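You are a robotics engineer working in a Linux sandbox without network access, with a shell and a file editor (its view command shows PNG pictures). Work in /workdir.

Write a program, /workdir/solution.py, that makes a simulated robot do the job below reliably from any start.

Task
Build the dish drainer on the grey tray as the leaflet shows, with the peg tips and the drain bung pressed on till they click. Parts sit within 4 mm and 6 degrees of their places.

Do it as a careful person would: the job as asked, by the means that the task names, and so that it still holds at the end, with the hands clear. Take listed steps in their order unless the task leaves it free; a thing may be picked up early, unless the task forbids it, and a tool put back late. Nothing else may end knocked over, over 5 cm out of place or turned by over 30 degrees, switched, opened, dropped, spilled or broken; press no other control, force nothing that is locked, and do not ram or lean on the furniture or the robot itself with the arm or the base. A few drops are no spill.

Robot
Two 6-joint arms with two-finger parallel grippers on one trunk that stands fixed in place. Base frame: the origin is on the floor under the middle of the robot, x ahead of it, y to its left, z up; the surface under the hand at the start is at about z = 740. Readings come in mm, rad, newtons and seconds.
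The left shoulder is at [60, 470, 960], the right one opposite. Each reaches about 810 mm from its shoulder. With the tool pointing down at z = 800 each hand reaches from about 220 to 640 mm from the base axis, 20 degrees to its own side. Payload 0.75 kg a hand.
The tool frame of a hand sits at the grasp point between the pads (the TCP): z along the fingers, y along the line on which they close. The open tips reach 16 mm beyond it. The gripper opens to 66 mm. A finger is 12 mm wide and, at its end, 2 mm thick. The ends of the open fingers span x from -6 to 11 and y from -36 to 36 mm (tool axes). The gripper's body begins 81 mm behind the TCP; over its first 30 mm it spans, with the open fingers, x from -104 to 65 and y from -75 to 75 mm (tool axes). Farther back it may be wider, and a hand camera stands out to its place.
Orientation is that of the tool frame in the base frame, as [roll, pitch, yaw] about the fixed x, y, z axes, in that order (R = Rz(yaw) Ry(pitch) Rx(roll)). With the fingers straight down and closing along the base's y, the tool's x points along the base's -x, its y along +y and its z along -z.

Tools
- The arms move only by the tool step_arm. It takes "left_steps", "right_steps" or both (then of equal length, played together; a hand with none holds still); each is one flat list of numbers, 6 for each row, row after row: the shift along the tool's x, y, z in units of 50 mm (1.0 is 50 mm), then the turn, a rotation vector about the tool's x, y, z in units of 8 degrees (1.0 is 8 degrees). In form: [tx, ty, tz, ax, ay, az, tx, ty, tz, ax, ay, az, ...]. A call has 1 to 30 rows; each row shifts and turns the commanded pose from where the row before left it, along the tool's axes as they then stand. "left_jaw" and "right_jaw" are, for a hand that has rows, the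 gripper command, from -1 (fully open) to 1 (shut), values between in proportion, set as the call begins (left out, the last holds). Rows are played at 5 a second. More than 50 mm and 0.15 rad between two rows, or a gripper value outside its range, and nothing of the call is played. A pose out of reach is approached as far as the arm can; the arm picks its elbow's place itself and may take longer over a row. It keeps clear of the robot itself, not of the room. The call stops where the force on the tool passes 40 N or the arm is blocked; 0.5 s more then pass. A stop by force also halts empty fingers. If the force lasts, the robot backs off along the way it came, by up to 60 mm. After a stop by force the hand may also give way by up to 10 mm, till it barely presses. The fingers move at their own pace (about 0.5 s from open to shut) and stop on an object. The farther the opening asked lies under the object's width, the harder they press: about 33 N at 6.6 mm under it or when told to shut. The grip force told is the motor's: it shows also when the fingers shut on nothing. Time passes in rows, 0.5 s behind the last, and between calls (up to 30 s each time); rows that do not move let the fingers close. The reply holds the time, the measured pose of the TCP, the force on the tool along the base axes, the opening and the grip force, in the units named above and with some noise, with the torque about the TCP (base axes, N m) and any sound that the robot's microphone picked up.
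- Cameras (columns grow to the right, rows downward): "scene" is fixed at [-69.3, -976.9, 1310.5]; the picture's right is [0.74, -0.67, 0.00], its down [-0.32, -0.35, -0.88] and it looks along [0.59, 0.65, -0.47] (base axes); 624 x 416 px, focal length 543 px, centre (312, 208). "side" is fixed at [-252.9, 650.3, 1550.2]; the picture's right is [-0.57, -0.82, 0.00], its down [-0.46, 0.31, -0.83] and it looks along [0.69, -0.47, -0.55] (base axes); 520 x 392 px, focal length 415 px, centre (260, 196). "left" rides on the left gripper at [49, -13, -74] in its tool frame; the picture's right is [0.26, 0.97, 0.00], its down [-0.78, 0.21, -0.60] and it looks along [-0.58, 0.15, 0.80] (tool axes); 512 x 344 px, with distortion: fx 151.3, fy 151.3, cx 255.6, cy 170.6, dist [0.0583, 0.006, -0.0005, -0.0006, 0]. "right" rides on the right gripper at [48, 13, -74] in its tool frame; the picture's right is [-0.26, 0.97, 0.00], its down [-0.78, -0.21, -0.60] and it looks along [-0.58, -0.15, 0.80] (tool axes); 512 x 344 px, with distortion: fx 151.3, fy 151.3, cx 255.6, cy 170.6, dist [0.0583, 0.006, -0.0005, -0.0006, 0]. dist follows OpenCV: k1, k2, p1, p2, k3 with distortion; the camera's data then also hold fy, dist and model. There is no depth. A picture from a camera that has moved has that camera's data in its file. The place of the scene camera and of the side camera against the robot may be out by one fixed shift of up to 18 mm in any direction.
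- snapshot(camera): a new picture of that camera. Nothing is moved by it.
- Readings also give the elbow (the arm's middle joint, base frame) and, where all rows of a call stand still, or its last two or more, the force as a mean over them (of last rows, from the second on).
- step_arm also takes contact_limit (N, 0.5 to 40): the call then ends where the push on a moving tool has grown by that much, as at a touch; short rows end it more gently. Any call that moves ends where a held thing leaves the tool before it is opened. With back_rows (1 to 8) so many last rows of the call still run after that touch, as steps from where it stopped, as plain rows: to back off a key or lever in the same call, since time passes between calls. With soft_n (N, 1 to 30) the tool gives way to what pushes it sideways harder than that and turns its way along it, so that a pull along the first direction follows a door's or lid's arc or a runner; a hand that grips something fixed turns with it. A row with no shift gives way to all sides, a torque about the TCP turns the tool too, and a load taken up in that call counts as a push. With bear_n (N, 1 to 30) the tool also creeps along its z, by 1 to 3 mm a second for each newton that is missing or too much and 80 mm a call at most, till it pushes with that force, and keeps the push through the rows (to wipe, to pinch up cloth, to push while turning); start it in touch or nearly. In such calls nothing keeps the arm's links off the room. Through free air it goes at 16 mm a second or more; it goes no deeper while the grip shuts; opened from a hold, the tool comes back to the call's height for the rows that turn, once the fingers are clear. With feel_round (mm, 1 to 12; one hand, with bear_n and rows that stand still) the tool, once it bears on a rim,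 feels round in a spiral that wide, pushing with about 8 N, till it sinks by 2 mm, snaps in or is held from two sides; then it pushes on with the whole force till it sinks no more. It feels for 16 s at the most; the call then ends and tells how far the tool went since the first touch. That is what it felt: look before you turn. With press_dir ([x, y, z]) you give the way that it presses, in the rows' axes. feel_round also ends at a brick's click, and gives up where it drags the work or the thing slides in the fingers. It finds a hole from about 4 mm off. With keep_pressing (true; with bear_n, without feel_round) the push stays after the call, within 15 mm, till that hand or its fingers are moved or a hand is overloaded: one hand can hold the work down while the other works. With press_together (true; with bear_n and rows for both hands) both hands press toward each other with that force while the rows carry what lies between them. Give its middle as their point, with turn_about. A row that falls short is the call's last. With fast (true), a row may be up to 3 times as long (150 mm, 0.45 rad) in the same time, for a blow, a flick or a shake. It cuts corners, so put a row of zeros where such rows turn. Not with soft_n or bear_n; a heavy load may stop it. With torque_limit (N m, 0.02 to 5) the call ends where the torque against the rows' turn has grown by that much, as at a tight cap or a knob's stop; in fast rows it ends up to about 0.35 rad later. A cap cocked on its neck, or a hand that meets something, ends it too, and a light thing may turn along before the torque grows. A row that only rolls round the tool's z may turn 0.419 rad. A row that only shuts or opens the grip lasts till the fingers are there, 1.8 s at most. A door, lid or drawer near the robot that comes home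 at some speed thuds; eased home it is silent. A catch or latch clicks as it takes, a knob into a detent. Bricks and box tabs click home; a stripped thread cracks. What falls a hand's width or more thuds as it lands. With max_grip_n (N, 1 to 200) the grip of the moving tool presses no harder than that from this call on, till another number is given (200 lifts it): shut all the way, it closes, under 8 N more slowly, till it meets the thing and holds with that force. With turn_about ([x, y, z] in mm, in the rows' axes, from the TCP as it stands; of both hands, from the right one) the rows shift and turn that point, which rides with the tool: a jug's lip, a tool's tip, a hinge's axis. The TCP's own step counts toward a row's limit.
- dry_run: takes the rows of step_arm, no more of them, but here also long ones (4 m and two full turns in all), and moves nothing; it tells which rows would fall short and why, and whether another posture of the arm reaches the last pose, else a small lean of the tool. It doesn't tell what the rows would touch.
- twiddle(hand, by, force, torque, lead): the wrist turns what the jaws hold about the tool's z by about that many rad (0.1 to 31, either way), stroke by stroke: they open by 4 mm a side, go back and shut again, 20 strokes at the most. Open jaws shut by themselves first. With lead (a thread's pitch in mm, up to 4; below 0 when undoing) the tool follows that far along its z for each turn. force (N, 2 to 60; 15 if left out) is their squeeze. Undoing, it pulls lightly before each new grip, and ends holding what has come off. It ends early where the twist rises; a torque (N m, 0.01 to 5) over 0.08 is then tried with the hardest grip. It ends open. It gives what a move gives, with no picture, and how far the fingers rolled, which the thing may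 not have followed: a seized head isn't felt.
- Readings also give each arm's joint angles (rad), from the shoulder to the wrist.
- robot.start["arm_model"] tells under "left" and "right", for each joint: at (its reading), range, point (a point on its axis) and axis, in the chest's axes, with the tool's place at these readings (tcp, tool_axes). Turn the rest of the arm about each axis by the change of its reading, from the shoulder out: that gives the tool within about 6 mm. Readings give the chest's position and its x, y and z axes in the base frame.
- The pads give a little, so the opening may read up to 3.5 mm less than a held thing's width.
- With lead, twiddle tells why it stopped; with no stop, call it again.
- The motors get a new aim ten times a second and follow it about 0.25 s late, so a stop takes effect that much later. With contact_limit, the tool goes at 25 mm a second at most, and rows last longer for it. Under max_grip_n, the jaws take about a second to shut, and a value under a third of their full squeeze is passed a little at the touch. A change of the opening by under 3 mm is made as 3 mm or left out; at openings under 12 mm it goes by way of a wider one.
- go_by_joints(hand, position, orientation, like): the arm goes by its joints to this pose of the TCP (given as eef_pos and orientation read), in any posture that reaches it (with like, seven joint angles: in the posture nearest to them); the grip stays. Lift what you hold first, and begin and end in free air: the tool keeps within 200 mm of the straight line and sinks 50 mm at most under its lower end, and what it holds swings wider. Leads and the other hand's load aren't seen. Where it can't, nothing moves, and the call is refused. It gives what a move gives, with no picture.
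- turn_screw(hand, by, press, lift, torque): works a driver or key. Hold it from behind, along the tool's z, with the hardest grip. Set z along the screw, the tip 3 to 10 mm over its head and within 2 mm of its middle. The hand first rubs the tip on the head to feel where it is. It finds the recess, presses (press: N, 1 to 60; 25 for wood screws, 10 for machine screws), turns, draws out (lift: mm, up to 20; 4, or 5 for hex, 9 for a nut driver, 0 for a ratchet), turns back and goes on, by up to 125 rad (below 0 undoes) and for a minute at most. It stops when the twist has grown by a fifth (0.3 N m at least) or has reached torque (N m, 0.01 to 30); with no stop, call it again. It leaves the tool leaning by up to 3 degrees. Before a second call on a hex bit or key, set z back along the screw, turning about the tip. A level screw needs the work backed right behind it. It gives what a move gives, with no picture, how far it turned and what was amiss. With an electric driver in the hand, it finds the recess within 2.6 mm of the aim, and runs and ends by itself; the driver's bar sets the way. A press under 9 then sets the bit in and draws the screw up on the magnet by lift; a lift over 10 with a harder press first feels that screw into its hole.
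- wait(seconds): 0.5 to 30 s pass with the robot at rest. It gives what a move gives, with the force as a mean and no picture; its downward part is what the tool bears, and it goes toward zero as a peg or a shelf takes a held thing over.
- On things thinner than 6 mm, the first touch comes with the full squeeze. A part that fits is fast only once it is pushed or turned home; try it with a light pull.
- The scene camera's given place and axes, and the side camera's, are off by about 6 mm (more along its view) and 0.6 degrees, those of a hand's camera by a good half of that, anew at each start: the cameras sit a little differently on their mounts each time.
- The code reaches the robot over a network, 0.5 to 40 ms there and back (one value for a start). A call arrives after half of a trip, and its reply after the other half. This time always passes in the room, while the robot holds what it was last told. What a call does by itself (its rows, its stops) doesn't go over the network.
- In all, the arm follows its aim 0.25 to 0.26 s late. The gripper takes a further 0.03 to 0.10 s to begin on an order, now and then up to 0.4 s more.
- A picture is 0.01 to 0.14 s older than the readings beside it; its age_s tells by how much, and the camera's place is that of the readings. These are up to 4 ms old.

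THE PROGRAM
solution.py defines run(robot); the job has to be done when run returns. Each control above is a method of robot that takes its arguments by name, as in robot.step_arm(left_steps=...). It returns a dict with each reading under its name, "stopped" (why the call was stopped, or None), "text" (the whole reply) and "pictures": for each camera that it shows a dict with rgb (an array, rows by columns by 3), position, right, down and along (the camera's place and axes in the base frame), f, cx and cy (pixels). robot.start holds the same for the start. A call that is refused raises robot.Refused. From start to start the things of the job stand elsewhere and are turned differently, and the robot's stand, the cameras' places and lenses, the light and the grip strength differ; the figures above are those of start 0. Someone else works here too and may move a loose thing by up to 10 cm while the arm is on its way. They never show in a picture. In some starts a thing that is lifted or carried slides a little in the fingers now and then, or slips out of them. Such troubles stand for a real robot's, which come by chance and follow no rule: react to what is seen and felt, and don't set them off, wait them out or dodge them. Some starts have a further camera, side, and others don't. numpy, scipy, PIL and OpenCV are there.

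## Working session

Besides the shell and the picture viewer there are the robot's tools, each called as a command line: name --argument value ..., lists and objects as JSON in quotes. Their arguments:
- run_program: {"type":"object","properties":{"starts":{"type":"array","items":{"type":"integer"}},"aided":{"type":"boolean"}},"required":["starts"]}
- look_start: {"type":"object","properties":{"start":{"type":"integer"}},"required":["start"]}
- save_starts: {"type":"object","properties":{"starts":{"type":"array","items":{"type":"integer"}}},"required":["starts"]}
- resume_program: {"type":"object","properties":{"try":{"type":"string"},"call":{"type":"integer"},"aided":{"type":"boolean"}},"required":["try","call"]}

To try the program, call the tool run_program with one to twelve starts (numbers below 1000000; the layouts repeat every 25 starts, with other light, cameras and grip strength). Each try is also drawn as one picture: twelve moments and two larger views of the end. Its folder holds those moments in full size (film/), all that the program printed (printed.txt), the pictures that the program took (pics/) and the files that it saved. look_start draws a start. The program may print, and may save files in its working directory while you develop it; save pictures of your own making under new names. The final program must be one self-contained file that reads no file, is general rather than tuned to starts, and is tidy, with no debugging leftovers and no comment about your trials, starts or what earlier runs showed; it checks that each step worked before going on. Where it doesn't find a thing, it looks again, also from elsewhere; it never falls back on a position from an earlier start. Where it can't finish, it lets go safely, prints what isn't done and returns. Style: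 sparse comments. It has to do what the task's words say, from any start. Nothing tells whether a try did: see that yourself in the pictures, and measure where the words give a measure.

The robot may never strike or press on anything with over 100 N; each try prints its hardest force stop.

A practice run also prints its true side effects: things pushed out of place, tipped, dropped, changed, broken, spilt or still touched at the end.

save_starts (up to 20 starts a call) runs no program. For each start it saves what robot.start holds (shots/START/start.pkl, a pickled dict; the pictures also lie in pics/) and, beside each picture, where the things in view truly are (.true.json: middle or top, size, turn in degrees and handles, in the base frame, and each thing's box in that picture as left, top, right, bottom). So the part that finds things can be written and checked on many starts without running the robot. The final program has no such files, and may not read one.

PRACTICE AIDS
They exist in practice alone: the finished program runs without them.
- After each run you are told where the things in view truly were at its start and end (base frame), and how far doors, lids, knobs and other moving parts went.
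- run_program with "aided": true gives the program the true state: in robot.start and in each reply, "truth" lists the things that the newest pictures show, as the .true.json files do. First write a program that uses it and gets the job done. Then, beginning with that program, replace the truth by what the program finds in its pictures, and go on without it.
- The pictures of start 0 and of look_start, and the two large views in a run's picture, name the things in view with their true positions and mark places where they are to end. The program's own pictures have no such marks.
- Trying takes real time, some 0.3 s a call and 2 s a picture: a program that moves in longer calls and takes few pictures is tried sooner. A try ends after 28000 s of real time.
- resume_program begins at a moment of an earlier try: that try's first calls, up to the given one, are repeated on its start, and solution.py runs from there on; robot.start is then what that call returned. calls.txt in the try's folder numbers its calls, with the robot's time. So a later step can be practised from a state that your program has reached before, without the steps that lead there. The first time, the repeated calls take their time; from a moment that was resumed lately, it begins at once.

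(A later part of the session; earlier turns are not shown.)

```bash
cd /workdir; cat dev/src/f_*.py dev/src/g_*.py dev/src/h_*.py
```

```text
OFFSETS = np.array([15, 10, 10, 45, 25, 50]) * 1e-3
WANDER = 1.2e-3
SAG = np.array([0, 2.72, 1.45, 12, 10, 0]) * 1e-3
FRICTION, LOAD_FRICTION = np.array([2.7, 6.8, 8.8, 3.4, 5, 2.8]) * 1e-3, np.array([0, 1.58, 0, 0, 0, 0]) * 1e-3
GIVE = np.array([6, 4, 4.4, 40, 25, 60]) * 1e-3
OPEN = 66.0


def camera_pose(picture):
    return from_axes(picture['position'], picture['right'], picture['down'], picture['along'])


def eased(length, step):
    """Shares of a way for rows that start and end gently."""
    count = int(length / step) + 1 + (length > 0.5 * step) + (length > 2 * step)
    speed = np.minimum(np.minimum(np.arange(count), np.arange(count)[::-1]) + 1, 3)
    return np.cumsum(speed) / speed.sum()


class Arm:
    """An arm as a frame of the map, which holds what has to be added to the joint readings."""

    def __init__(self, world, hand):
        start = world.robot.start
        self.world, self.hand, self.links = world, hand, Links(start, hand)
        self.states, self.errors = world.allot(12), np.zeros(12)
        world.reset(self.states, np.r_[OFFSETS, [WANDER] * 6])
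        self.aim = self.reading = self.links.angles(start, hand)
        self.held, self.grip, self.misses, self.turning, self.trim = None, None, 0, np.zeros(6), np.zeros(6)
        picture = world.picture(hand)
        self.mount = inv(read_pose(start, hand)) @ camera_pose(picture)
        self.camera = Frame(world, self, self.mount, [3.5] * 3 + [0.008] * 3)
        self.lens = View(picture, self.camera)
        self.fingers = [Thing(world, kind, self, pose(), [0.1, 0.2, 0.1] + [0.001] * 3) for kind in ('finger+', 'finger-')]
        self.fingers[0].margin = self.fingers[1].margin = 1.5
        self.width = 0
        world.owners += [self, self.camera]
        self.read(start)

    @property
    def bias(self):
        return self.errors[:6] + self.errors[6:]

    def correct(self, change):
        self.errors = self.errors + change
        self.q = self.reading + self.bias
        self.T = self.links.tool(self.q)
        self.joint_twists = None

    def twists(self):
        if self.joint_twists is None:
            self.joint_twists = np.tile(self.links.twists(self.q), 2)
        result = np.zeros((6, len(self.world.cov)))
        result[:, self.states] = self.joint_twists
        return result

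    def turn_to(self, reading):
        """Takes new joint readings; the part of the errors that goes with the posture fades."""
        kept, cov, states = np.exp(-norm(reading - self.reading) / 0.6), self.world.cov, self.states[6:]
        cov[states, :] *= kept
        cov[:, states] *= kept
        cov[states, states] += WANDER ** 2 * (1 - kept ** 2)
        self.reading = reading
        self.correct(np.r_[np.zeros(6), self.errors[6:] * (kept - 1)])

    def read(self, reply):
        self.turn_to(self.links.angles(reply, self.hand))
        for finger, side in zip(self.fingers, (1, -1)):
            finger.local = pose(EY * side * (reply[self.hand + '_width'] - self.width) / 2) @ finger.local
        self.width = reply[self.hand + '_width']
        self.force = np.array(reply.get(self.hand + '_mean force', reply[self.hand + '_ft_force']))

    def snapshot(self):
        picture = self.world.picture(self.hand)
        self.turn_to(self.links.refine(self.reading, camera_pose(picture) @ inv(self.mount)))
        view = View(picture, self.camera)
        view.reading, view.fingers, view.blockers = self.reading, self.fingers, self.world.other(self).parts(4)
        return view

    def parts(self, margin=0):
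        return hand_parts(self.width, self.T, margin) + [placed('forearm', self.links.chain(self.q)[2], margin)]

    def aim_for(self, q, turning):
        """The joint command that brings the arm to q against its sag and its friction."""
        load = self.links.weight_torques(q)
        return q - self.bias - SAG * load + (FRICTION + LOAD_FRICTION * np.abs(load)) * np.tanh(turning / 7e-4)

    def push_for(self, force, at):
        """What to add to the joint command for the arm to press with that force at that point."""
        return GIVE * (self.links.twists(self.q).T @ np.r_[force, np.cross(at, force)]) * 1e-3

    def jump(self, aim):
        """Sets the joint command outright, for short moves that have to be exact."""
        T = self.links.tool(aim)
        try:
            reply = self.world.call('go_by_joints', hand=self.hand, position=T[:3, 3].tolist(),
                                    orientation=Rotation.from_matrix(T[:3, :3]).as_euler('xyz').tolist(),
                                    like=np.insert(aim * self.links.signs, 2, 0).tolist())
        except self.world.robot.Refused:
            return self.play(np.linspace(self.aim, aim, 4)[[1, 2, 3, 3]])
        self.aim = aim
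        return reply

    def anchor(self):
        """Makes the command known again, and lets the arm rest where it is."""
        self.jump(self.aim_for(self.q, np.zeros(6)))

    def settle(self, T, back):
        """Comes to a pose from a little way back, so that every joint ends turning one known way, and learns the miss."""
        q = self.links.solve(T)
        ahead = q - self.links.solve(pose(back) @ T)
        self.turning = np.where(ahead < 0, -1.0, 1.0)
        self.jump(self.aim_for(q - self.turning * np.maximum(np.abs(ahead), 0.003), -self.turning))
        self.advance(T)
        self.trim = np.clip(self.trim + q - self.q, -0.015, 0.015)

    def advance(self, T, extra=0):
        """Goes on the way it settled."""
        return self.jump(self.aim_for(self.links.solve(T), self.turning) + self.trim + extra)

    def bear_along(self, poses, forces, at):
        """Goes on from a touch through the poses, pressing at a point with a force for each."""
        aims, path = [], self.links.solve(np.array(poses))
        for last, q, force in zip(path, path[1:], forces):
            self.turning = np.where(np.abs(q - last) > 1e-3, np.sign(q - last), self.turning)
            aims.append(self.aim_for(q, self.turning) + self.trim + self.push_for(force, at))
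        return self.play(np.array(aims))

    def play(self, aims, opening=None, **options):
        """Sends joint commands as rows; a stop ends it."""
        if opening is not None:
            options[self.hand + '_jaw'] = float(np.clip(1 - 2 * opening / OPEN, -1, 1))
        aims = np.vstack([np.linspace(a, b, int(self.span(a, b) / 42) + 2)[1:] for a, b in zip([self.aim, *aims], aims)])
        for first in range(0, len(aims), 30):
            poses = self.links.tool(np.vstack([self.aim, aims[first:first + 30]]))
            steps = inv(poses[:-1]) @ poses[1:]
            rows = np.hstack([steps[:, :3, 3] / 50, rotvec(steps) / (8 * DEG)]).round(6)
            reply = self.world.call('step_arm', **{self.hand + '_steps': rows.ravel().tolist()}, **options)
            self.aim = aims[first:first + 30][-1]
            if reply['stopped']:
                break
        return reply

    def follow(self, path, opening=None, rest=1, **options):
        """Goes through true joint angles, one row each."""
        aims, last, turning, self.trim = [], self.q, np.zeros(6), np.zeros(6)
        for q in path:
            turning = q - last if (q != last).any() else turning
            aims.append(self.aim_for(q, turning))
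            last = q
        return self.play(np.array(aims + aims[-1:] * rest), opening, **options)

    def nearest(self, T):
        """Joint angles for the pose, or for one near it that is within easy reach."""
        way = T[:3, 3] - T[:3, 2] * self.links.palm - self.links.shoulder
        q = self.links.solve(pose(-unit(way) * max(norm(way) - 585, 0)) @ T)
        q[4] = max(q[4], 0.3)
        return q

    def span(self, start, end):
        """How far the tool goes between two postures; a turn counts as its arc at 300 mm."""
        poses = self.links.tool(np.linspace(start, end, 13))
        steps = inv(poses[:-1]) @ poses[1:]
        return 12 * max(norm(steps[:, :3, 3]).max(), 300 * norm(rotvec(steps)).max())

    def swing(self, start, end, step=34):
        """Joint angles on the straight way between two postures."""
        return list(start + (end - start) * eased(max(self.span(start, end), 150 * np.abs(end - start).max()), step)[:, None])

    def line(self, start, end, step=20):
        """Joint angles on the straight way between two tool poses."""
        shift, turn = offset(start, end)
        shares = eased(max(norm(shift), 300 * norm(turn)), step)
        return list(self.links.solve(np.array([blend(start, end, share) for share in shares])))
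class Solid:
    """Some placed shapes as one body, for telling how far it is from others."""

    def __init__(self, things):
        rods, planes, probes = [np.zeros((0, 7))], [], [np.zeros((0, 4))]
        for thing in things:
            T, shape = thing.T, thing.shape
            rods.append(np.c_[carry(T, shape.rods[:, :3]), carry(T, shape.rods[:, 3:6]), shape.rods[:, 6]])
            planes += [hull @ inv(T) for hull in shape.hulls]
            probes.append(np.c_[carry(T, shape.probes[:, :3]), shape.probes[:, 3]])
        rods, self.probes = np.vstack(rods), np.vstack(probes).astype(np.float32)
        self.centres, self.radii = ((rods[:, :3] + rods[:, 3:6]) / 2).astype(np.float32), rods[:, 6].astype(np.float32)
        self.halves, self.axes = norm(rods[:, :3] - self.centres).astype(np.float32), unit(rods[:, :3] - self.centres).astype(np.float32)
        self.planes = np.vstack(planes + [[0, 0, 0, 999]]).astype(np.float32)
        self.firsts = np.cumsum([0] + [len(hull) for hull in planes])

    def distance(self, points):
        points = points.astype(np.float32)
        result = np.maximum.reduceat(self.planes[:, :3] @ points.T + self.planes[:, 3:], self.firsts).min(0)
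        if len(self.radii):
            along = points @ self.axes.T - dot(self.centres, self.axes)
            square = dot(points, points)[:, None] - 2 * points @ self.centres.T + dot(self.centres, self.centres) - along ** 2
            result = np.minimum(result, np.maximum(np.sqrt(np.abs(square)) - self.radii, np.abs(along) - self.halves).min(1))
        return result

    def gap(self, other, T):
        """The distance to another solid that is carried by T."""
        theirs, ours = carry(T, other.probes[:, :3]), self.probes
        ours = ours[((ours[:, :3] > theirs.min(0) - 30) & (ours[:, :3] < theirs.max(0) + 30)).all(1)]
        return min((self.distance(theirs) - other.probes[:, 3]).min(),
                   (other.distance(carry(inv(T), ours[:, :3])) - ours[:, 3]).min(initial=99))
DOWN = pose(turn=EY * np.pi)
HOOP_SLOTS = [pose((0, y, 4)) for y in range(-85, 86, 34)]
PEG_SLOTS = [pose((-126, y, 4)) for y in (-65, 0, 65)]
LOOSE = {'cup': 1, 'strainer': 1, 'peg rail': 1, 'hoop rail': 2, 'tip': 3, 'bung': 1}
SEARCH_LOW, SEARCH_HIGH = np.array([-360, -860]), np.array([190, 230])


def hand_pose(place, yaw=0, lean=0, toward=0):
    """The tool pointing down, turned by yaw and then leaning its tip toward a bearing; in degrees."""
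    axis = np.array([np.sin(toward * DEG), -np.cos(toward * DEG), 0])
    return pose(place, axis * lean * DEG) @ pose(turn=EZ * yaw * DEG) @ DOWN


def middle(thing):
    return carry(thing.T, thing.shape.middle)


def spine(kind):
    """Points well inside a thing."""
    return SHAPES[kind].middle + np.linspace(-70, 70, 5)[:, None] * EX * ('rail' in kind) + EZ * 43 * (kind == 'hoop')


def inside(T, points, low, high):
    """How far inside a rectangle of a level frame the points lie."""
    local = (points[..., :2] - T[:2, 3]) @ T[:2, :2]
    return np.minimum(local - low, high - local).min(-1)


class World(Chart):
    """The map of the robot, the bench and the parts."""

    def __init__(self, robot):
        super().__init__()
        self.robot, self.arms, self.handled, self.clicks = robot, [], set(), 0
        self.left, self.right = self.arms = [Arm(self, hand) for hand in ('left', 'right')]
        self.mat = self.holder = self.tray = None

    def picture(self, camera):
        return self.robot.snapshot(camera=camera)['pictures'][camera]

    def call(self, tool, **arguments):
        reply = getattr(self.robot, tool)(**arguments)
        self.clicks += 'snap' in reply['text']
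        for arm in self.arms:
            arm.read(reply)
        return reply

    def other(self, arm):
        return self.left if arm is self.right else self.right

    def parts(self, kind):
        return [thing for thing in self.things if thing.kind == kind]

    def family(self, things):
        """The things and all that rests on them."""
        carried = [t for t in self.things if t.parent in things and t not in things and not t.lost]
        return self.family(list(things) + carried) if carried else list(things)

    def known(self, without=()):
        """The loose things whose places are known."""
        found = self.family([self.mat] + [arm.held for arm in self.arms if arm.held])
        return [t for t in found[1:] if t not in without]

    def on_mat(self, points):
        return inside(self.mat.T, points, (D.mat_x0, D.mat_y0), (D.mat_x1, D.mat_y1))

    def over_tray(self, points):
        return inside(self.tray.T, points, (-D.rim_x, -D.rim_y), (D.rim_x, D.rim_y)) > 0

    def find_bench(self):
        picture = self.picture('scene')
        view = View(picture, SimpleNamespace(T=camera_pose(picture)))
        T = Mosaic([view], (100, -950), (850, 550), 5).seek('bench', *RESTS['bench'][0], MAT_Z, 1)[0][1]
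        self.mat = Thing(self, 'mat', None, T, [15, 15, 1, 0.0005, 0.0005, 0.015])
        self.holder = Thing(self, 'holder', self.mat, pose(), [0.7, 0.7, 0.1, 0.0005, 0.0005, 0.003])
        for kind, slots in (('hoop', HOOP_SLOTS), ('peg', PEG_SLOTS)):
            for T in slots:
                Thing(self, kind, self.holder, T, [0.5, 0.5, 0.2, 0.01, 0.01, 0.005])

    def freeze(self, view):
        """A view to seek things in: what the known things explain is left out."""
        shown = self.visible(view, [self.mat] + self.known())
        return view.frozen(self.mat, np.vstack([view.trace(marks, inv(view.camera.T) @ t.T)[1] for t, marks in shown.items()]))

    def calibrate(self, arm, views, things):
        """Learns an arm's errors from pictures it has taken, and returns those that agree with the map, frozen."""
        now, agreed = arm.reading, []
        for view in views:
            arm.turn_to(view.reading)
            if self.register(view, things):
                agreed.append(view)
        frozen = []
        for view in agreed:
            arm.turn_to(view.reading)
            self.fit(view, things, spreads=(1.5, 1, 1), keep=False)
            frozen.append(self.freeze(view))
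        arm.turn_to(now)
        return frozen

    def find_mount(self, arm, views):
        """Places the hand camera by the fingers, which stay sharp in the mean of its pictures."""
        view = copy.copy(views[0])
        view.rgb = sum(v.rgb / len(views) for v in views)
        return self.register(view, arm.fingers, good=1, least=0.55, tries=4)

    def best_views(self, thing, views, T, count):
        """The views that show most of a thing at that pose, and how much of it each would show."""
        shown = [2 * view.trace(thing.shape.marks[::2], inv(view.camera.T) @ T)[3].sum() for view in views]
        return {views[i]: shown[i] for i in np.argsort(shown)[::-1][:count] if shown[i] > 4}

    def judge(self, thing, views, T, tilt=0, parent=None):
        """Fits a thing near a guessed pose, and tells how well it matches."""
        sigma = [2.5, 2.5, 0.3, 0.001, 0.001, 0.03] + np.array([7, 7, 22, 1, 1, 0.3]) * tilt
        back = inv((parent or self.mat).T)
        thing.attach(parent or self.mat, back @ T, sigma, carry(back @ T, thing.shape.middle))
        results, views = [], self.best_views(thing, views, T, 4)
        for view in views:
            moved = self.search(view, [thing], 700) if tilt and not results else None
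            self.fit(view, [thing], moved, (3, 2, 1.5, 1))
            results.append(copy.copy(thing))
        return quality(results) * min(sum(result.shown for result in results) / (0.5 * sum(views.values()) + 1e-6), 1)

    def guesses(self, kind, mosaic, others):
        """Poses in which the mosaic may show a thing of that kind, the likeliest first, with a doubt for each."""
        if kind not in mosaic.guesses:
            mosaic.guesses[kind] = [
                [(score, 0.08 * (number > 0) + 0.04 * (height > 0), self.top_outward(kind, T))
                 for score, T in mosaic.seek(kind, rest, span, self.mat.T[2, 3] + height, 10, allowed) if score > 0]
                for number, (rest, span) in enumerate(RESTS[kind]) for height, allowed in self.floors(kind, mosaic.grid)]
        ranked = []
        for peaks in mosaic.guesses[kind]:
            free = [peak for peak in peaks if others.distance(carry(peak[2], spine(kind))).min() > 2]
            ranked += [(0.03 * rank + doubt * (1 + ('rail' in kind)) - score, doubt, T) for rank, (score, doubt, T) in enumerate(free)]
        return [entry[1:] for entry in sorted(ranked, key=lambda entry: entry[0])]

    def floors(self, kind, grid):
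        """The heights at which things can lie, and where."""
        on_table = (inside(self.mat.T, grid, (-305, -1200), (600, 1200)) > 0) & (kind not in ('tray', 'holder'))
        floors = [(0, self.on_mat(grid) > -15), (TABLE_Z - MAT_Z, on_table & (self.on_mat(grid) < 25))]
        if kind in self.handled:
            on_tray = self.over_tray(grid)
            floors += [(5, on_tray), (22, inside(self.holder.T, grid, (D.ho_x0, -D.ho_y), (D.ho_x1, D.ho_y)) > 0), (27, on_tray)]
        return [(height, allowed) for height, allowed in floors if allowed.any()]

    def top_outward(self, kind, T):
        """A rail on its side is taken to have rolled off the mat."""
        flipped = 'rail' in kind and np.diff(self.on_mat(carry(T, np.outer([-20, 40], EZ))))[0] > 1
        return T @ spin(EX * np.pi, SHAPES[kind].middle) if flipped and T[2, 2] < 0.5 else T

    def postures(self, thing, views, T):
        """Out of all the ways a round thing can lean, the likeliest at the place of pose T, with a doubt for each."""
        point, views = carry(T, thing.shape.middle), self.best_views(thing, views, T, 3)
        shifts = np.mgrid[-6:7, -6:7, :1].reshape(3, -1).T * (1.2 + thing.shape.size / 30)
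        found = []
        for (height, _), (rest, doubt) in itertools.product(self.floors(thing.kind, point[None]), LEANS[thing.kind]) if views else ():
            T = pose((*point[:2], self.mat.T[2, 3] + height)) @ rest
            votes, shown = map(sum, zip(*(view.votes(thing.kind, T, shifts, 1.6) for view in views)))
            found.append((votes.max() / (shown + 3) - doubt / 2, doubt, pose(shifts[votes.argmax()]) @ T))
        chosen = []
        for _, doubt, T in sorted(found, key=lambda entry: -entry[0]):
            if len(chosen) < 7 and all(T[:3, 2] @ other[:3, 2] < 0.95 or norm(T[:3, 3] - other[:3, 3]) > 7 for _, other in chosen):
                chosen.append((doubt, T))
        return chosen

    def find(self, thing, mosaic, enough=0.8):
        """Seeks a lost thing in all the ways it can lie, and leaves it where it matches best; returns how well."""
        others, results = Solid(self.known(self.family([thing])) + [placed('room', self.mat.T)]), []

        def weigh(doubt, T, tilt=0, parent=None):
            score = self.judge(thing, mosaic.views, T, tilt, parent) - doubt
            free = parent or others.distance(carry(thing.T, spine(thing.kind))).min() > 0
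            results.append((score * bool(free), thing.T, self.save()))

        def best():
            return max(results, key=lambda result: result[0])

        weigh(0, thing.T, 0.01, None if thing.parent is self.mat else thing.parent)
        for i, guess in enumerate(self.guesses(thing.kind, mosaic, others)[:10]):
            if i < 3 or best()[0] < 0.9:
                weigh(*guess)
        places = []
        for _, T, _ in sorted(results, key=lambda result: -result[0]) if thing.kind not in ('tray', 'holder') else ():
            if len(places) < 3 and all(norm(carry(T, thing.shape.middle) - carry(other, thing.shape.middle)) > 15 for other in places):
                places.append(T)
                if best()[0] < 0.95:
                    weigh(0.04 + 0.06 * (thing.kind not in ROUND) + 0.06 * (T[2, 2] < 0.8), T, 0.2)
        for T in places:
            for doubt, leaning in self.postures(thing, mosaic.views, T) if thing.kind in ROUND and best()[0] < enough else ():
                weigh(doubt, leaning, 0.08)
            enough = min(enough, 0.8)
        self.restore(best()[2])
        thing.loosen([1, 1, 0, 0, 0, 0.01])
        return best()[0]
```

```bash
cd /workdir; cat dev/src/i_*.py
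```

```text
PLAY = 13.0
BACK = pose(-EZ * 45)
NEVER = 1e3
CRUISE_Z = 850
WAYS = [(pose([EZ * up, -EZ * back]), wanted, most) for up, back, wanted, most in (
    (0, 0, 5, NEVER), (0, 20, 7, NEVER), (20, 0, 10, NEVER), (0, 45, 12, NEVER), (60, 0, 18, 4), (50, 45, 18, 4))]


@functools.lru_cache(None)
def hand_solid(opening):
    return Solid(hand_parts(opening))


def blindness(arm, kind, grip):
    """How far out, in mm, the foot of a thing that is held so may still be after a look."""
    marks, mount, pinch = SHAPES[kind].marks, arm.camera.local, EZ * grip.depth
    back = inv(grip.T @ mount)
    seen, pixels, normals, weight, _ = arm.lens.trace(marks, back)
    weight *= ~hidden(0 * EZ, seen, hand_parts(grip.width, inv(mount), 2)[1:] + [placed(kind, back, -0.3)])
    push = arm.lens.pushes(seen, pixels, normals) @ mount[:3, :3].T
    rows = np.hstack([push, cross(carry(mount, seen) - pinch, push)])
    rows -= weight @ rows / (weight.sum() + 3)
    cov = inv(np.diag(1 / np.square([2, 0.5, 2, 0.04, 0.06, 0.04])) + rows.T * weight @ rows / 1.6 ** 2)
    feet = carry(inv(grip.T), marks[marks[:, 2] < 1, :3][::4]) - pinch
    moves = [grip.T[:2, :3] @ np.hstack([np.eye(3), cross(np.eye(3), foot).T]) for foot in feet]
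    return np.sqrt(max(np.trace(move @ cov @ move.T) for move in moves))


def clumsiness(arm, kind, grip):
    """The cost of a grip for fitting a thing: its foot has to be seen, and a push must not turn it in the fingers."""
    if 'rail' in kind:
        return 0
    lever = norm(carry(grip.T, EZ * grip.depth)[:2])
    return min(12 * max(blindness(arm, kind, grip) - (0.65 if kind == 'hoop' else 1.25), 0) ** 2, 30) + (lever / 22) ** 2


@functools.lru_cache(None)
def usual_clumsiness(arm, kind):
    return [clumsiness(arm, kind, grip) for grip in GRIPS[kind]]


def make_grips(kind, depth, spots, rolls, leans, plays=(PLAY,)):
    """Ways to pinch a thing. A spot is a point, the axis round which the hand may roll, the width there and a cost."""
    grips, body = [], Solid([placed(kind, pose())])
    for (point, axis, width, cost), roll, lean, play in itertools.product(spots, rolls, leans, plays):
        T = pose(point, np.multiply(axis, roll * DEG)) @ pose(turn=EY * lean * DEG) @ DOWN @ pose(-EZ * depth)
        opening = min(width + play, OPEN)
        if min(body.gap(hand_solid(opening), T @ pose(-EZ * back)) for back in (0, 15)) > 1.5 and body.gap(hand_solid(width), T) > -1:
            slant = min(abs(lean), 180 - abs(lean))
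            cost += (PLAY - play) / 3 + (slant / 60) ** 2 + max(lean, 0) / 60 * (lean < 90) + (kind == 'hoop') * (roll / 35) ** 2
            grips.append(SimpleNamespace(T=T, width=width, opening=opening, cost=cost, depth=depth))
    return grips


def round_grips(kind, depth, *spots):
    return make_grips(kind, depth, [(EZ * z, EX, width, cost) for z, width, cost in spots], [0], range(-165, 181, 15),
                      (PLAY, PLAY / 2) if kind in SNAPPING else (PLAY,))


def rail_grips(kind, width, height):
    return [grip for depth, cost in ((9, 0), (13, 1), (17.5, 2.5)) for grip in make_grips(
        kind, depth, [((x, 0, height / 2), EX, width, cost + (x / 45) ** 2) for x in (0, -30, 30, -60, 60)],
        (0, 90, 180, 270), range(-45, 46, 15))]


HOOP_SPOTS = [((0, 0, 88), EX, 6, 0)] + [spot for side in (1, -1) for spot in (
    ((18 * side, 0, 88), EX, 6, 0.3), ((41.2 * side, 0, 81.2), unit(EX - EZ * side), 6, 1.0), ((48 * side, 0, 52), EZ, 6, 1.5))]
GRIPS = {'hoop rail': rail_grips('hoop rail', 22, 22), 'peg rail': rail_grips('peg rail', 26, 24),
         'hoop': make_grips('hoop', 7, HOOP_SPOTS, (0, -20, 20, -40, 40, -60, 60), range(-75, 76, 15))
         + make_grips('hoop', 14.8, HOOP_SPOTS, (-90, 90), range(-45, 46, 15)),
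         'peg': round_grips('peg', 9, (102, 12, 0.8), (72, 12, 0.4), (44, 12, 0)) + round_grips('peg', 12, (85, 12, 3), (50, 12, 3)),
         'tip': round_grips('tip', 11, (8, 20, 0), (11, 20, 0.6)), 'bung': round_grips('bung', 11.5, (17.5, 12, 0), (7, 24, 3)),
         'cup': round_grips('cup', 8, (56, 56, 0), (40, 56, 0.3)), 'strainer': round_grips('strainer', 11, (84, 16, 0))}
TURNS = {kind: pose(turn=EZ * np.linspace(0, FULL, 2 if kind in ('hoop', 'hoop rail', 'peg rail') else 24, endpoint=False)[:, None])
         for kind in GRIPS}
MEETINGS = pose(np.array(list(itertools.product((340, 420), (-50, 0, 50), (950, 1010))))[np.arange(900) % 12],
                Rotation.random(900, random_state=1).as_rotvec())
MAT_SPOTS = np.array([(x, y, 0.0) for x in range(-215, 40, 35) for y in range(-700, 100, 35)])
HOLDER_SPOTS = np.array([(-87, y, 22.0) for y in (-70, 0, 70)])
STOPS = {kind: [(ways[0][0], yaw) for yaw in ((0, np.pi / 2) if 'rail' in kind else (0,))]
         + [(ways[-1][0], yaw) for yaw in (np.arange(4) * np.pi / 2 if kind in SNAPPING else ())] for kind, ways in RESTS.items()}


def strain(arm, tools):
    """How awkward tool poses are for an arm; NEVER if it cannot take them."""
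    links = arm.links
    q = links.solve(tools)
    reach = norm(tools[..., :3, 3] - tools[..., :3, 2] * links.palm - links.shoulder)
    spare = np.minimum(q - np.maximum(links.low, [-9, -9, -9, -1.9, 0.2, -9]), np.minimum(links.high, [9, 9, 2.7, 1.9, 9, 9]) - q).min(-1)
    cost = (np.maximum(reach - 520, 0) / 60) ** 2 + (np.maximum(0.5 - spare, 0) / 0.35) ** 2 + 0.1 * q[..., 3] ** 2 + 0.04 * q[..., 5] ** 2
    return np.where((reach < 597) & (spare > 0.1), cost + (np.maximum(reach - 585, 0) / 6) ** 2, NEVER)


def loaded(arm, opening):
    return Solid(hand_parts(opening) + ([placed(arm.held.kind, arm.held.local)] if arm.held else []))


def present_grip(arm):
    return SimpleNamespace(**{**vars(arm.grip), 'T': inv(arm.held.local)})


def crowding(gap, wanted=5, most=NEVER):
    return most if gap < 1.2 else 1.25 * max(1 - gap / wanted, 0) ** 2


def raised(T, height):
    return pose(EZ * height) @ T


class Planner(World):
    """Finds grips, hand-overs and routes that keep clear of everything."""
    whim = 0  # chance share in the costs, so that a failed plan is not made again

    def scene(self, arm=None, without=()):
        """All that the arm could touch; with no arm, all but the hands and their loads."""
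        loads = [a.held for a in self.arms if arm in (a, None)]
        things = [t for t in self.things if t.margin < 0 and t not in loads and t not in without and not t.lost]
        hands = [part for other in self.arms if arm not in (other, None) for part in other.parts()]
        return Solid(things + hands + [placed('room', self.mat.T), placed('stand', pose())])

    def offers(self, arm, thing, T, rise, grips=None, besides=0):
        """For each grip on the thing at pose T: what it costs the arm, besides other costs, and the tool's best pose."""
        grips, scene = grips or GRIPS[thing.kind], self.scene(without=[thing])
        tools = T @ TURNS[thing.kind] @ np.array([grip.T for grip in grips])[:, None]
        awkward = np.max([strain(arm, t) for t in (tools, tools @ BACK, raised(tools, rise))], 0) + NEVER * (tools[..., 2, 2] > -0.2)
        awkward += np.reshape(besides, (-1, 1))
        costs, best = np.full(len(grips), NEVER), tools[:, 0].copy()
        for i, grip in enumerate(grips):
            for j in np.argsort(awkward[i]):
                tool, cost = tools[i, j], awkward[i, j]
                if cost >= costs[i]:
                    break
                for way, wanted, most in WAYS:
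                    if cost < costs[i]:
                        cost += crowding(scene.gap(hand_solid(grip.opening), way[0] @ tool @ way[1]), wanted, most)
                if cost < costs[i]:
                    costs[i], best[i] = cost, tool
        return costs + [grip.cost for grip in grips] + self.whim * self.random.random(len(grips)), best

    def passes(self, kind, giver, holds, giving, taking):
        """Yields hand-overs, cheapest pairs of grips first: cost, the giver's grip's number, and how the thing is passed."""
        grips, turns, scene = GRIPS[kind], TURNS[kind][::1 + (len(TURNS[kind]) > 2)], self.scene()
        taker = self.other(giver)
        mine, theirs = np.argsort(giving)[:min((giving < NEVER).sum(), 60)], np.argsort(taking)[:min((taking < NEVER).sum(), 60)]
        if not len(mine) or not len(theirs):
            return
        between = inv(np.array([holds[i].T for i in mine]))[:, None, None] @ turns @ np.array([grips[k].T for k in theirs])[:, None]
        costs = giving[mine, None, None] + taking[theirs, None] + 2 * np.maximum(between[..., 2, 2] + 0.3, 0) ** 2
        costs += NEVER * (between[..., 2, 2] > 0.5)
        for flat in np.argsort(costs, axis=None)[:min((costs < NEVER).sum(), 1500)]:
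            at = np.unravel_index(flat, costs.shape)
            i, k = mine[at[0]], theirs[at[1]]
            gap = hand_solid(holds[i].opening).gap(hand_solid(grips[k].opening), between[at])
            if gap < 3:
                continue
            first = MEETINGS @ pose(-between[at][:3, 3] / 2)
            second = first @ between[at]
            awkward = sum(np.maximum(strain(arm, t), strain(arm, t @ BACK)) for arm, t in ((giver, first), (taker, second)))
            awkward += 0.5 * (1 - (first @ inv(holds[i].T))[:, 2, 2])
            for j in np.argsort(awkward)[:min((awkward < NEVER).sum(), 4)]:
                load = Solid(hand_parts(OPEN) + [placed(kind, inv(holds[i].T))])
                if min(scene.gap(load, first[j]), scene.gap(hand_solid(OPEN), second[j])) > 25:
                    passing = SimpleNamespace(taker=taker, grip=grips[k], giving=first[j], taking=second[j])
                    yield costs[at] + awkward[j] + max(14 - gap, 0) ** 2 / 60, i, passing
                    break

    def setting(self, arm, thing, goal, rise, grips=None):
        """As offers, for a goal into which the thing has to be fitted."""
        besides = [clumsiness(arm, thing.kind, grip) for grip in grips] if grips else usual_clumsiness(arm, thing.kind)
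        return self.offers(arm, thing, goal, rise, grips, besides)[0]

    def plan(self, thing, goal, rise):
        """The cheapest way to get the thing to the goal: who takes it how, and a first hand-over or stop if needed."""
        setting = {arm: self.setting(arm, thing, goal, rise) for arm in self.arms}
        holder = next((arm for arm in self.arms if arm.held is thing), None)
        starts = [SimpleNamespace(arm=holder, grips=[present_grip(holder)], costs=np.zeros(1), tools=[holder.T])] if holder else [
            SimpleNamespace(arm=arm, grips=GRIPS[thing.kind], costs=costs, tools=tools)
            for arm in self.arms for costs, tools in [self.offers(arm, thing, thing.T, 30)] if costs.min() < NEVER]
        best = SimpleNamespace(cost=NEVER)
        for enough, ways in ((0, self.straight), (5, self.passed), (9, self.relayed), (20, self.passed_twice), (40, self.cleared)):
            for start in starts if best.cost > enough else ():
                for cost, i, more in ways(thing, start, goal, rise, setting):
                    if cost < best.cost:
                        best = SimpleNamespace(cost=cost, arm=start.arm, grip=start.grips[i], tool=start.tools[i], **more)
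        return best if best.cost < NEVER else None

    def straight(self, thing, start, goal, rise, setting):
        arm = start.arm
        onward = self.setting(arm, thing, goal, rise, start.grips) + 12 * arm.misses if arm.held else setting[arm]
        yield (start.costs + onward).min(), np.argmin(start.costs + onward), {}

    def passed(self, thing, start, goal, rise, setting):
        other = self.other(start.arm)
        if thing.kind not in ('tip', 'bung'):
            for cost, i, passing in itertools.islice(self.passes(thing.kind, start.arm, start.grips, start.costs, setting[other]), 20):
                yield cost + 3, i, dict(passing=passing)

    def passed_twice(self, thing, start, goal, rise, setting):
        own = np.array([grip.cost for grip in GRIPS[thing.kind]])
        if thing.kind not in ('tip', 'bung'):
            for cost, i, passing in itertools.islice(self.passes(thing.kind, start.arm, start.grips, start.costs, own), 12):
                for back in itertools.islice(self.passes(thing.kind, passing.taker, [passing.grip], np.zeros(1), setting[start.arm]), 1):
                    yield cost + back[0] + 6, i, dict(passing=passing)

    def spots(self, thing):
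        """Places on the mat and on the packing block, and the room that the thing would have round it at each."""
        low, high = carry(self.mat.T, MAT_SPOTS), carry(self.holder.T, HOLDER_SPOTS)
        others = Solid(self.known([thing]))
        room = np.r_[others.distance(low + EZ * 3), Solid(self.known([thing, self.holder])).distance(high + EZ * 3)]
        spots = np.vstack([low, high])
        return spots, np.minimum(room, 0.7 * others.distance(spots + EZ * 75)) - norm(np.ptp(thing.shape.probes[:, :2], axis=0)) / 2

    def relayed(self, thing, start, goal, rise, setting):
        """Ways that lay the thing down at a free spot, from where either arm goes on."""
        spots, room = self.spots(thing)
        for taker in self.arms if thing.kind not in ('hoop', 'peg') else ():
            far = np.max([norm(spots - arm.links.shoulder) for arm in (start.arm, taker)], 0).clip(480) - room.clip(0, 60)
            for j in np.argsort(np.where(room > 25, far, np.inf))[:3] if setting[taker].min() < NEVER else ():
                bearing = np.arctan2(*(spots[j] - taker.links.shoulder)[1::-1])
                for T in [pose(spots[j], EZ * (bearing + yaw)) @ rest for rest, yaw in STOPS[thing.kind]]:
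                    costs = self.offers(start.arm, thing, T, 30, start.grips, start.costs)[0]
                    if costs.min() < NEVER:
                        onward = self.offers(taker, thing, T, 30, None, setting[taker])[0]
                        yield costs.min() + onward.min() + 4, np.argmin(costs), dict(stop=T)

    def cleared(self, thing, start, goal, rise, setting):
        """Ways that only get the thing out into the open."""
        spots, room = self.spots(thing)
        far = norm(spots - start.arm.links.shoulder).clip(480) - room.clip(0, 60)
        for j in np.argsort(np.where(room > 15, far, np.inf))[:2] if min(map(min, setting.values())) < NEVER else ():
            for (rest, _), yaw in itertools.product(RESTS[thing.kind], range(0, 360, 60)):
                T = pose(spots[j], EZ * yaw * DEG) @ rest
                costs = self.offers(start.arm, thing, T, 30, start.grips, start.costs)[0]
                yield costs.min() + 35, np.argmin(costs), dict(stop=T)

    def route(self, arm, goal, opening, care):
        """Joint angles that lead the hand and its load to the goal's, clear of the scene, or None."""
        body, scene, links = loaded(arm, opening), self.scene(arm), arm.links
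        ends = links.tool(np.array([arm.q, goal]))
        room = [min(scene.gap(body, T), 25) for T in ends]

        def lowest(tools):
            return (carry(tools, body.probes[:, :3])[..., 2] - body.probes[:, 3]).min(-1)

        def clear(path):
            tools = links.tool(np.array(path))
            away = norm(tools[:, :3, 3] - ends[:, None, :3, 3])
            aside = norm(tools[:, :2, 3] - ends[:, None, :2, 3])
            high = lowest(tools) > np.minimum((lowest(ends)[:, None] + 0.7 * care * aside - 25).min(0), CRUISE_Z)
            needed = np.minimum((np.array(room)[:, None] + 0.2 * care * (away - 25).clip(0) - 3).min(0), 6 + 16 * care)
            return high.all() and all(scene.gap(body, T) > least for T, least in zip(tools, needed))

        def stops(T, q):
            found = [(0, q)]
            for up, back in ((50, 0), (40, 50), (100, 0), (90, 70), (160, 30), (140, 120), (230, 100)):
                via = arm.nearest(raised(T, up) @ pose(-EZ * back))
                if strain(arm, links.tool(via)) < NEVER and clear(arm.swing(q, via, 15)):
                    found.append((up + back, via))
            return found

        if clear(arm.swing(arm.q, goal, 15)):
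            return arm.swing(arm.q, goal)
        pairs = itertools.product(stops(ends[0], arm.q), stops(ends[1], goal))
        for (_, a), (_, b) in sorted(pairs, key=lambda pair: pair[0][0] + pair[1][0])[1:]:
            if clear(arm.swing(a, b, 15)):
                return [q for start, end in ((arm.q, a), (a, b), (b, goal)) if start is not end for q in arm.swing(start, end)]
```

```bash
cd /workdir; cat dev/src/j_*.py
```

```text
SWEEPS = {'right': [((-176, -280, 240), 0, 0, 0), ((-86, -250, 210), 15, 15, 0), ((-86, -110, 230), 70, 25, 60),
                    ((-245, -200, 190), 30, 0, 0), ((-255, -400, 190), 0, 0, 0), ((-136, -380, 160), -80, 10, -60),
                    ((-250, -600, 190), -20, 0, 0), ((-46, -560, 190), 20, 15, 0), ((20, -700, 190), 0, 20, -10),
                    ((-190, -680, 160), 0, 15, -90)],
          'left': [((-176, 80, 250), 0, 0, 0), ((-96, 80, 230), -30, 25, -30), ((-226, 0, 210), -70, 10, -70),
                   ((-255, -60, 200), -10, 0, 0), ((-156, 170, 210), 50, 20, -20), ((-250, 130, 180), 0, 0, 0)]}
SLIDE = [3, 0.3, 3, 0.02, 0.12, 0.02]
CREEP = [0.1, 0.05, 0.1, 0.003, 0.015, 0.003]
NUDGE = [3, 3, 0.3, 0.002, 0.002, 0.025]


class Setback(Exception):
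    """A step did not work and is to be tried afresh."""


class Mover(Planner):
    """Single moves, looks and searches."""

    def checked(self, arm, reply):
        """Notices a lost load and a stopped move."""
        thing = arm.held
        if thing and arm.width < 0.4 * arm.grip.width:
            self.let_go(arm)
            thing.lost = True
            raise Setback(f'the {thing.kind} slipped out')
        if reply['stopped']:
            raise Setback('a move was stopped')

    def travel(self, arm, T, opening=None):
        for care in (1, 0.4, 0.1):
            path = self.route(arm, arm.links.solve(T), max(arm.width, opening or 0), care)
            if path:
                return self.checked(arm, arm.follow(path, opening))
        raise Setback('no clear way')

    def glide(self, arm, T, step=12):
        self.checked(arm, arm.follow(arm.line(arm.T, T, step)))

    def jaws(self, arm, opening, force=200):
        return arm.play(arm.aim[None], opening, max_grip_n=force)

    def park(self, arm):
        home = hand_pose((300, arm.links.shoulder[1], 1060))
        if norm(arm.T[:3, 3] - home[:3, 3]) > 60:
            self.travel(arm, home, None if arm.held else OPEN)

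    def make_room(self, arm, point):
        """Parks the other arm if it is near the point."""
        other = self.other(arm)
        if np.sign(other.links.shoulder[1]) * (other.T[1, 3] - point[1]) < 330:
            self.park(other)

    def take_up(self, arm, thing, grip):
        """Enters in the map that the shut fingers hold the thing."""
        local = inv(arm.T) @ thing.T
        turns = inv(TURNS[thing.kind] @ grip.T)
        ideal = turns[np.argmin(norm(rotvec(local @ inv(turns))))]
        pinch = EZ * grip.depth
        slide = pinch - carry(ideal @ inv(local), pinch)
        thing.attach(arm, pose(slide * [1, 0, 1]) @ ideal, [1.5, 0.8, 1.5, 0.03, 0.04, 0.03], pinch)
        arm.held, arm.grip, arm.misses = thing, grip, 0
        self.handled.add(thing.kind)

    def let_go(self, arm):
        """Enters in the map that the held thing is loose again."""
        thing, arm.held = arm.held, None
        local = inv(self.mat.T) @ thing.T
        thing.attach(self.mat, local, [1.5, 1.5, 1.5, 0.02, 0.02, 0.02], local[:3, 3])

    def refit(self, view, thing, sigma):
        """Fits a thing that may have shifted, with all on it: where it was, or farther off if that matches clearly better."""
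        things, before = self.family([thing]), self.save()
        self.fit(view, things)
        plain, fitted, results = quality(things), self.save(), [(t.match, t.shown) for t in things]
        if plain > 0.9 and thing.parent not in self.arms:
            return
        self.restore(before)
        thing.loosen(sigma)
        if not self.register(view, things, 1.15, max(plain + 0.07, 0.66), 1 + (plain < 0.8)):
            self.restore(fitted if plain > 0.55 else before)
            for t, result in zip(things, results):
                t.match, t.shown = result

    def amiss(self, thing, least, showing=0):
        """If enough of a thing and all on it should have shown in the last picture, and did not match."""
        things = self.family([thing])
        return sum(t.shown for t in things) >= showing and quality(things) < least

    def look(self, arm, *unsure):
        """Corrects the map by a new picture. Loose things that no longer match are sought nearby, or else noted as lost."""
        view = arm.snapshot()
        self.tray.loosen([0.15, 0.15, 0, 0, 0, 0.0007])
        for thing in self.things:
            thing.match = thing.shown = 0
        known = [self.mat] + self.known(self.family(unsure))
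        before = self.save()
        self.fit(view, known)
        odd = [t for t in known if t.parent is self.mat and self.amiss(t, 0.58, 14 + t.shape.size / 8)
               and norm(middle(t) - view.camera.T[:3, 3]) < 250 + t.shape.size / 2]
        if odd:
            self.restore(before)
            self.fit(view, [t for t in known if t not in self.family(odd)])
        for thing in odd + list(unsure):
            self.refit(view, thing, SLIDE if thing.parent in self.arms else NUDGE)
        for thing in odd:
            thing.lost = self.amiss(thing, 0.5)
        return view

    def tour(self, arm, poses, look):
        """Goes to those poses that it can, and returns what look gives at each."""
        views = []
        for T in poses:
            T = arm.links.tool(arm.nearest(T))
            try:
                self.make_room(arm, T[:3, 3])
                if strain(arm, T) < NEVER and self.scene(arm).gap(loaded(arm, OPEN), T) > 15:
                    self.travel(arm, T, None if arm.held else OPEN)
                    views.append(look())
            except Setback:
                self.back_off(arm)
        return views

    def sweep(self, arm, scatter, look):
        """Pictures of the arm's side of the mat."""
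        jitter = scatter * self.random.normal(size=(len(SWEEPS[arm.hand]), 3))
        return self.tour(arm, [hand_pose(carry(self.mat.T, np.add(place, (20 * x, 40 * y, 0))), yaw + 40 * turn, lean, toward)
                               for (place, yaw, lean, toward), (x, y, turn) in zip(SWEEPS[arm.hand], jitter)], look)

    def views_of(self, point, distance, count, *unsure):
        """Frozen views of a point from different sides, taken by the arm that is best placed."""
        arm = min(self.arms, key=lambda arm: norm(point - arm.links.shoulder) + 120 * bool(arm.held))
        bearing = np.arctan2(*(point - arm.links.shoulder)[1::-1]) / DEG
        poses, scene, body = [], self.scene(), loaded(arm, OPEN)
        for turn in self.random.uniform(-15, 15) + np.array([0, -55, 55, -25, 25, -90, 90]):
            for lean, far in itertools.product((8, 25, 42), (0, 50, 100)):
                T = hand_pose(point, bearing + turn, lean, bearing + turn / 2) @ pose((-28, 0, -distance - far))
                if len(poses) < count and strain(arm, T) < 8 and scene.gap(body, T) > 20 and T[2, 3] > 800:
                    poses.append(T)
                    break
        return self.tour(arm, poses, lambda: self.freeze(self.look(arm, *unsure)))

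    def confirm(self, thing, views):
        """Takes close pictures of where a lost thing seems to be, and tells if it is there."""
        point, thing.lost = middle(thing), True
        close = self.views_of(point, 45 + 0.45 * thing.shape.size, 2)
        views += close
        reach = 25 + 0.7 * thing.shape.size
        mosaic = Mosaic(close, point - reach, point + reach, cell_for(thing))
        thing.lost = not close or self.find(thing, mosaic, 1.05 if thing.kind in SNAPPING else 0.85) < 0.66
        return not thing.lost

    def search_in(self, thing, views, low, high, mosaic=None):
        """Seeks a lost thing in the views; what is small or not plain is checked from close by."""
        for _ in range(3):
            fitness = self.find(thing, mosaic or Mosaic(views, low, high, cell_for(thing)))
            thing.lost, mosaic = fitness < 0.85 or thing.kind in SNAPPING, None
            if not thing.lost or fitness < 0.3 or self.confirm(thing, views):
                break
        return not thing.lost

    def locate(self, thing):
        """Finds a lost thing: near where it was, or else anywhere."""
        point, reach = np.r_[middle(thing)[:2], MAT_Z], 130 + 0.6 * thing.shape.size
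        views = self.views_of(point, 130 + 0.2 * thing.shape.size, 3)
        if views and self.search_in(thing, views, point - reach, point + reach):
            return True
        for arm in self.arms:
            views += self.sweep(arm, 1, lambda: self.freeze(self.look(arm)))
        return self.search_in(thing, views, self.mat.T[:2, 3] + SEARCH_LOW, self.mat.T[:2, 3] + SEARCH_HIGH)

    def back_off(self, arm):
        """Gets a hand out of touch after a mishap."""
        arm.anchor()
        if self.scene(arm).gap(loaded(arm, arm.width), arm.T) < 12:
            goal = raised(arm.T, 35) if arm.held else arm.T @ BACK
            arm.follow(arm.line(arm.T, arm.links.tool(arm.nearest(goal)), 10))
            arm.anchor()

    def survey(self):
        """Learns the errors of both arms and finds all parts."""
        self.find_bench()
        pictures = {}
        for arm in self.arms:
            arm.anchor()
        for arm in self.arms:
            pictures[arm] = self.sweep(arm, 0, arm.snapshot)
            self.find_mount(arm, pictures[arm])
            self.calibrate(arm, pictures[arm], [self.mat, self.holder])

        def views(things):
            return [view for arm in self.arms for view in self.calibrate(arm, pictures[arm], things)]

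        low, high = self.mat.T[:2, 3] + SEARCH_LOW, self.mat.T[:2, 3] + SEARCH_HIGH
        frozen = views([self.mat, self.holder])
        self.tray = self.unseen('tray')
        if self.search_in(self.tray, frozen, low, high) or self.locate(self.tray):
            self.tray.loosen([2, 2, 0, 0, 0, 0.01])
            frozen = views(self.family([self.mat]))
        mosaic = Mosaic(list(frozen), low, high)
        for kind, count in LOOSE.items():
            for _ in range(count):
                self.search_in(self.unseen(kind), frozen, low, high, mosaic)

    def unseen(self, kind):
        thing = Thing(self, kind, self.mat, pose((-120, -350, 0)), np.ones(6))
        thing.lost = True
        return thing


def cell_for(thing):
    return 4 if thing.kind in ('tray', 'holder') else 2.5
```

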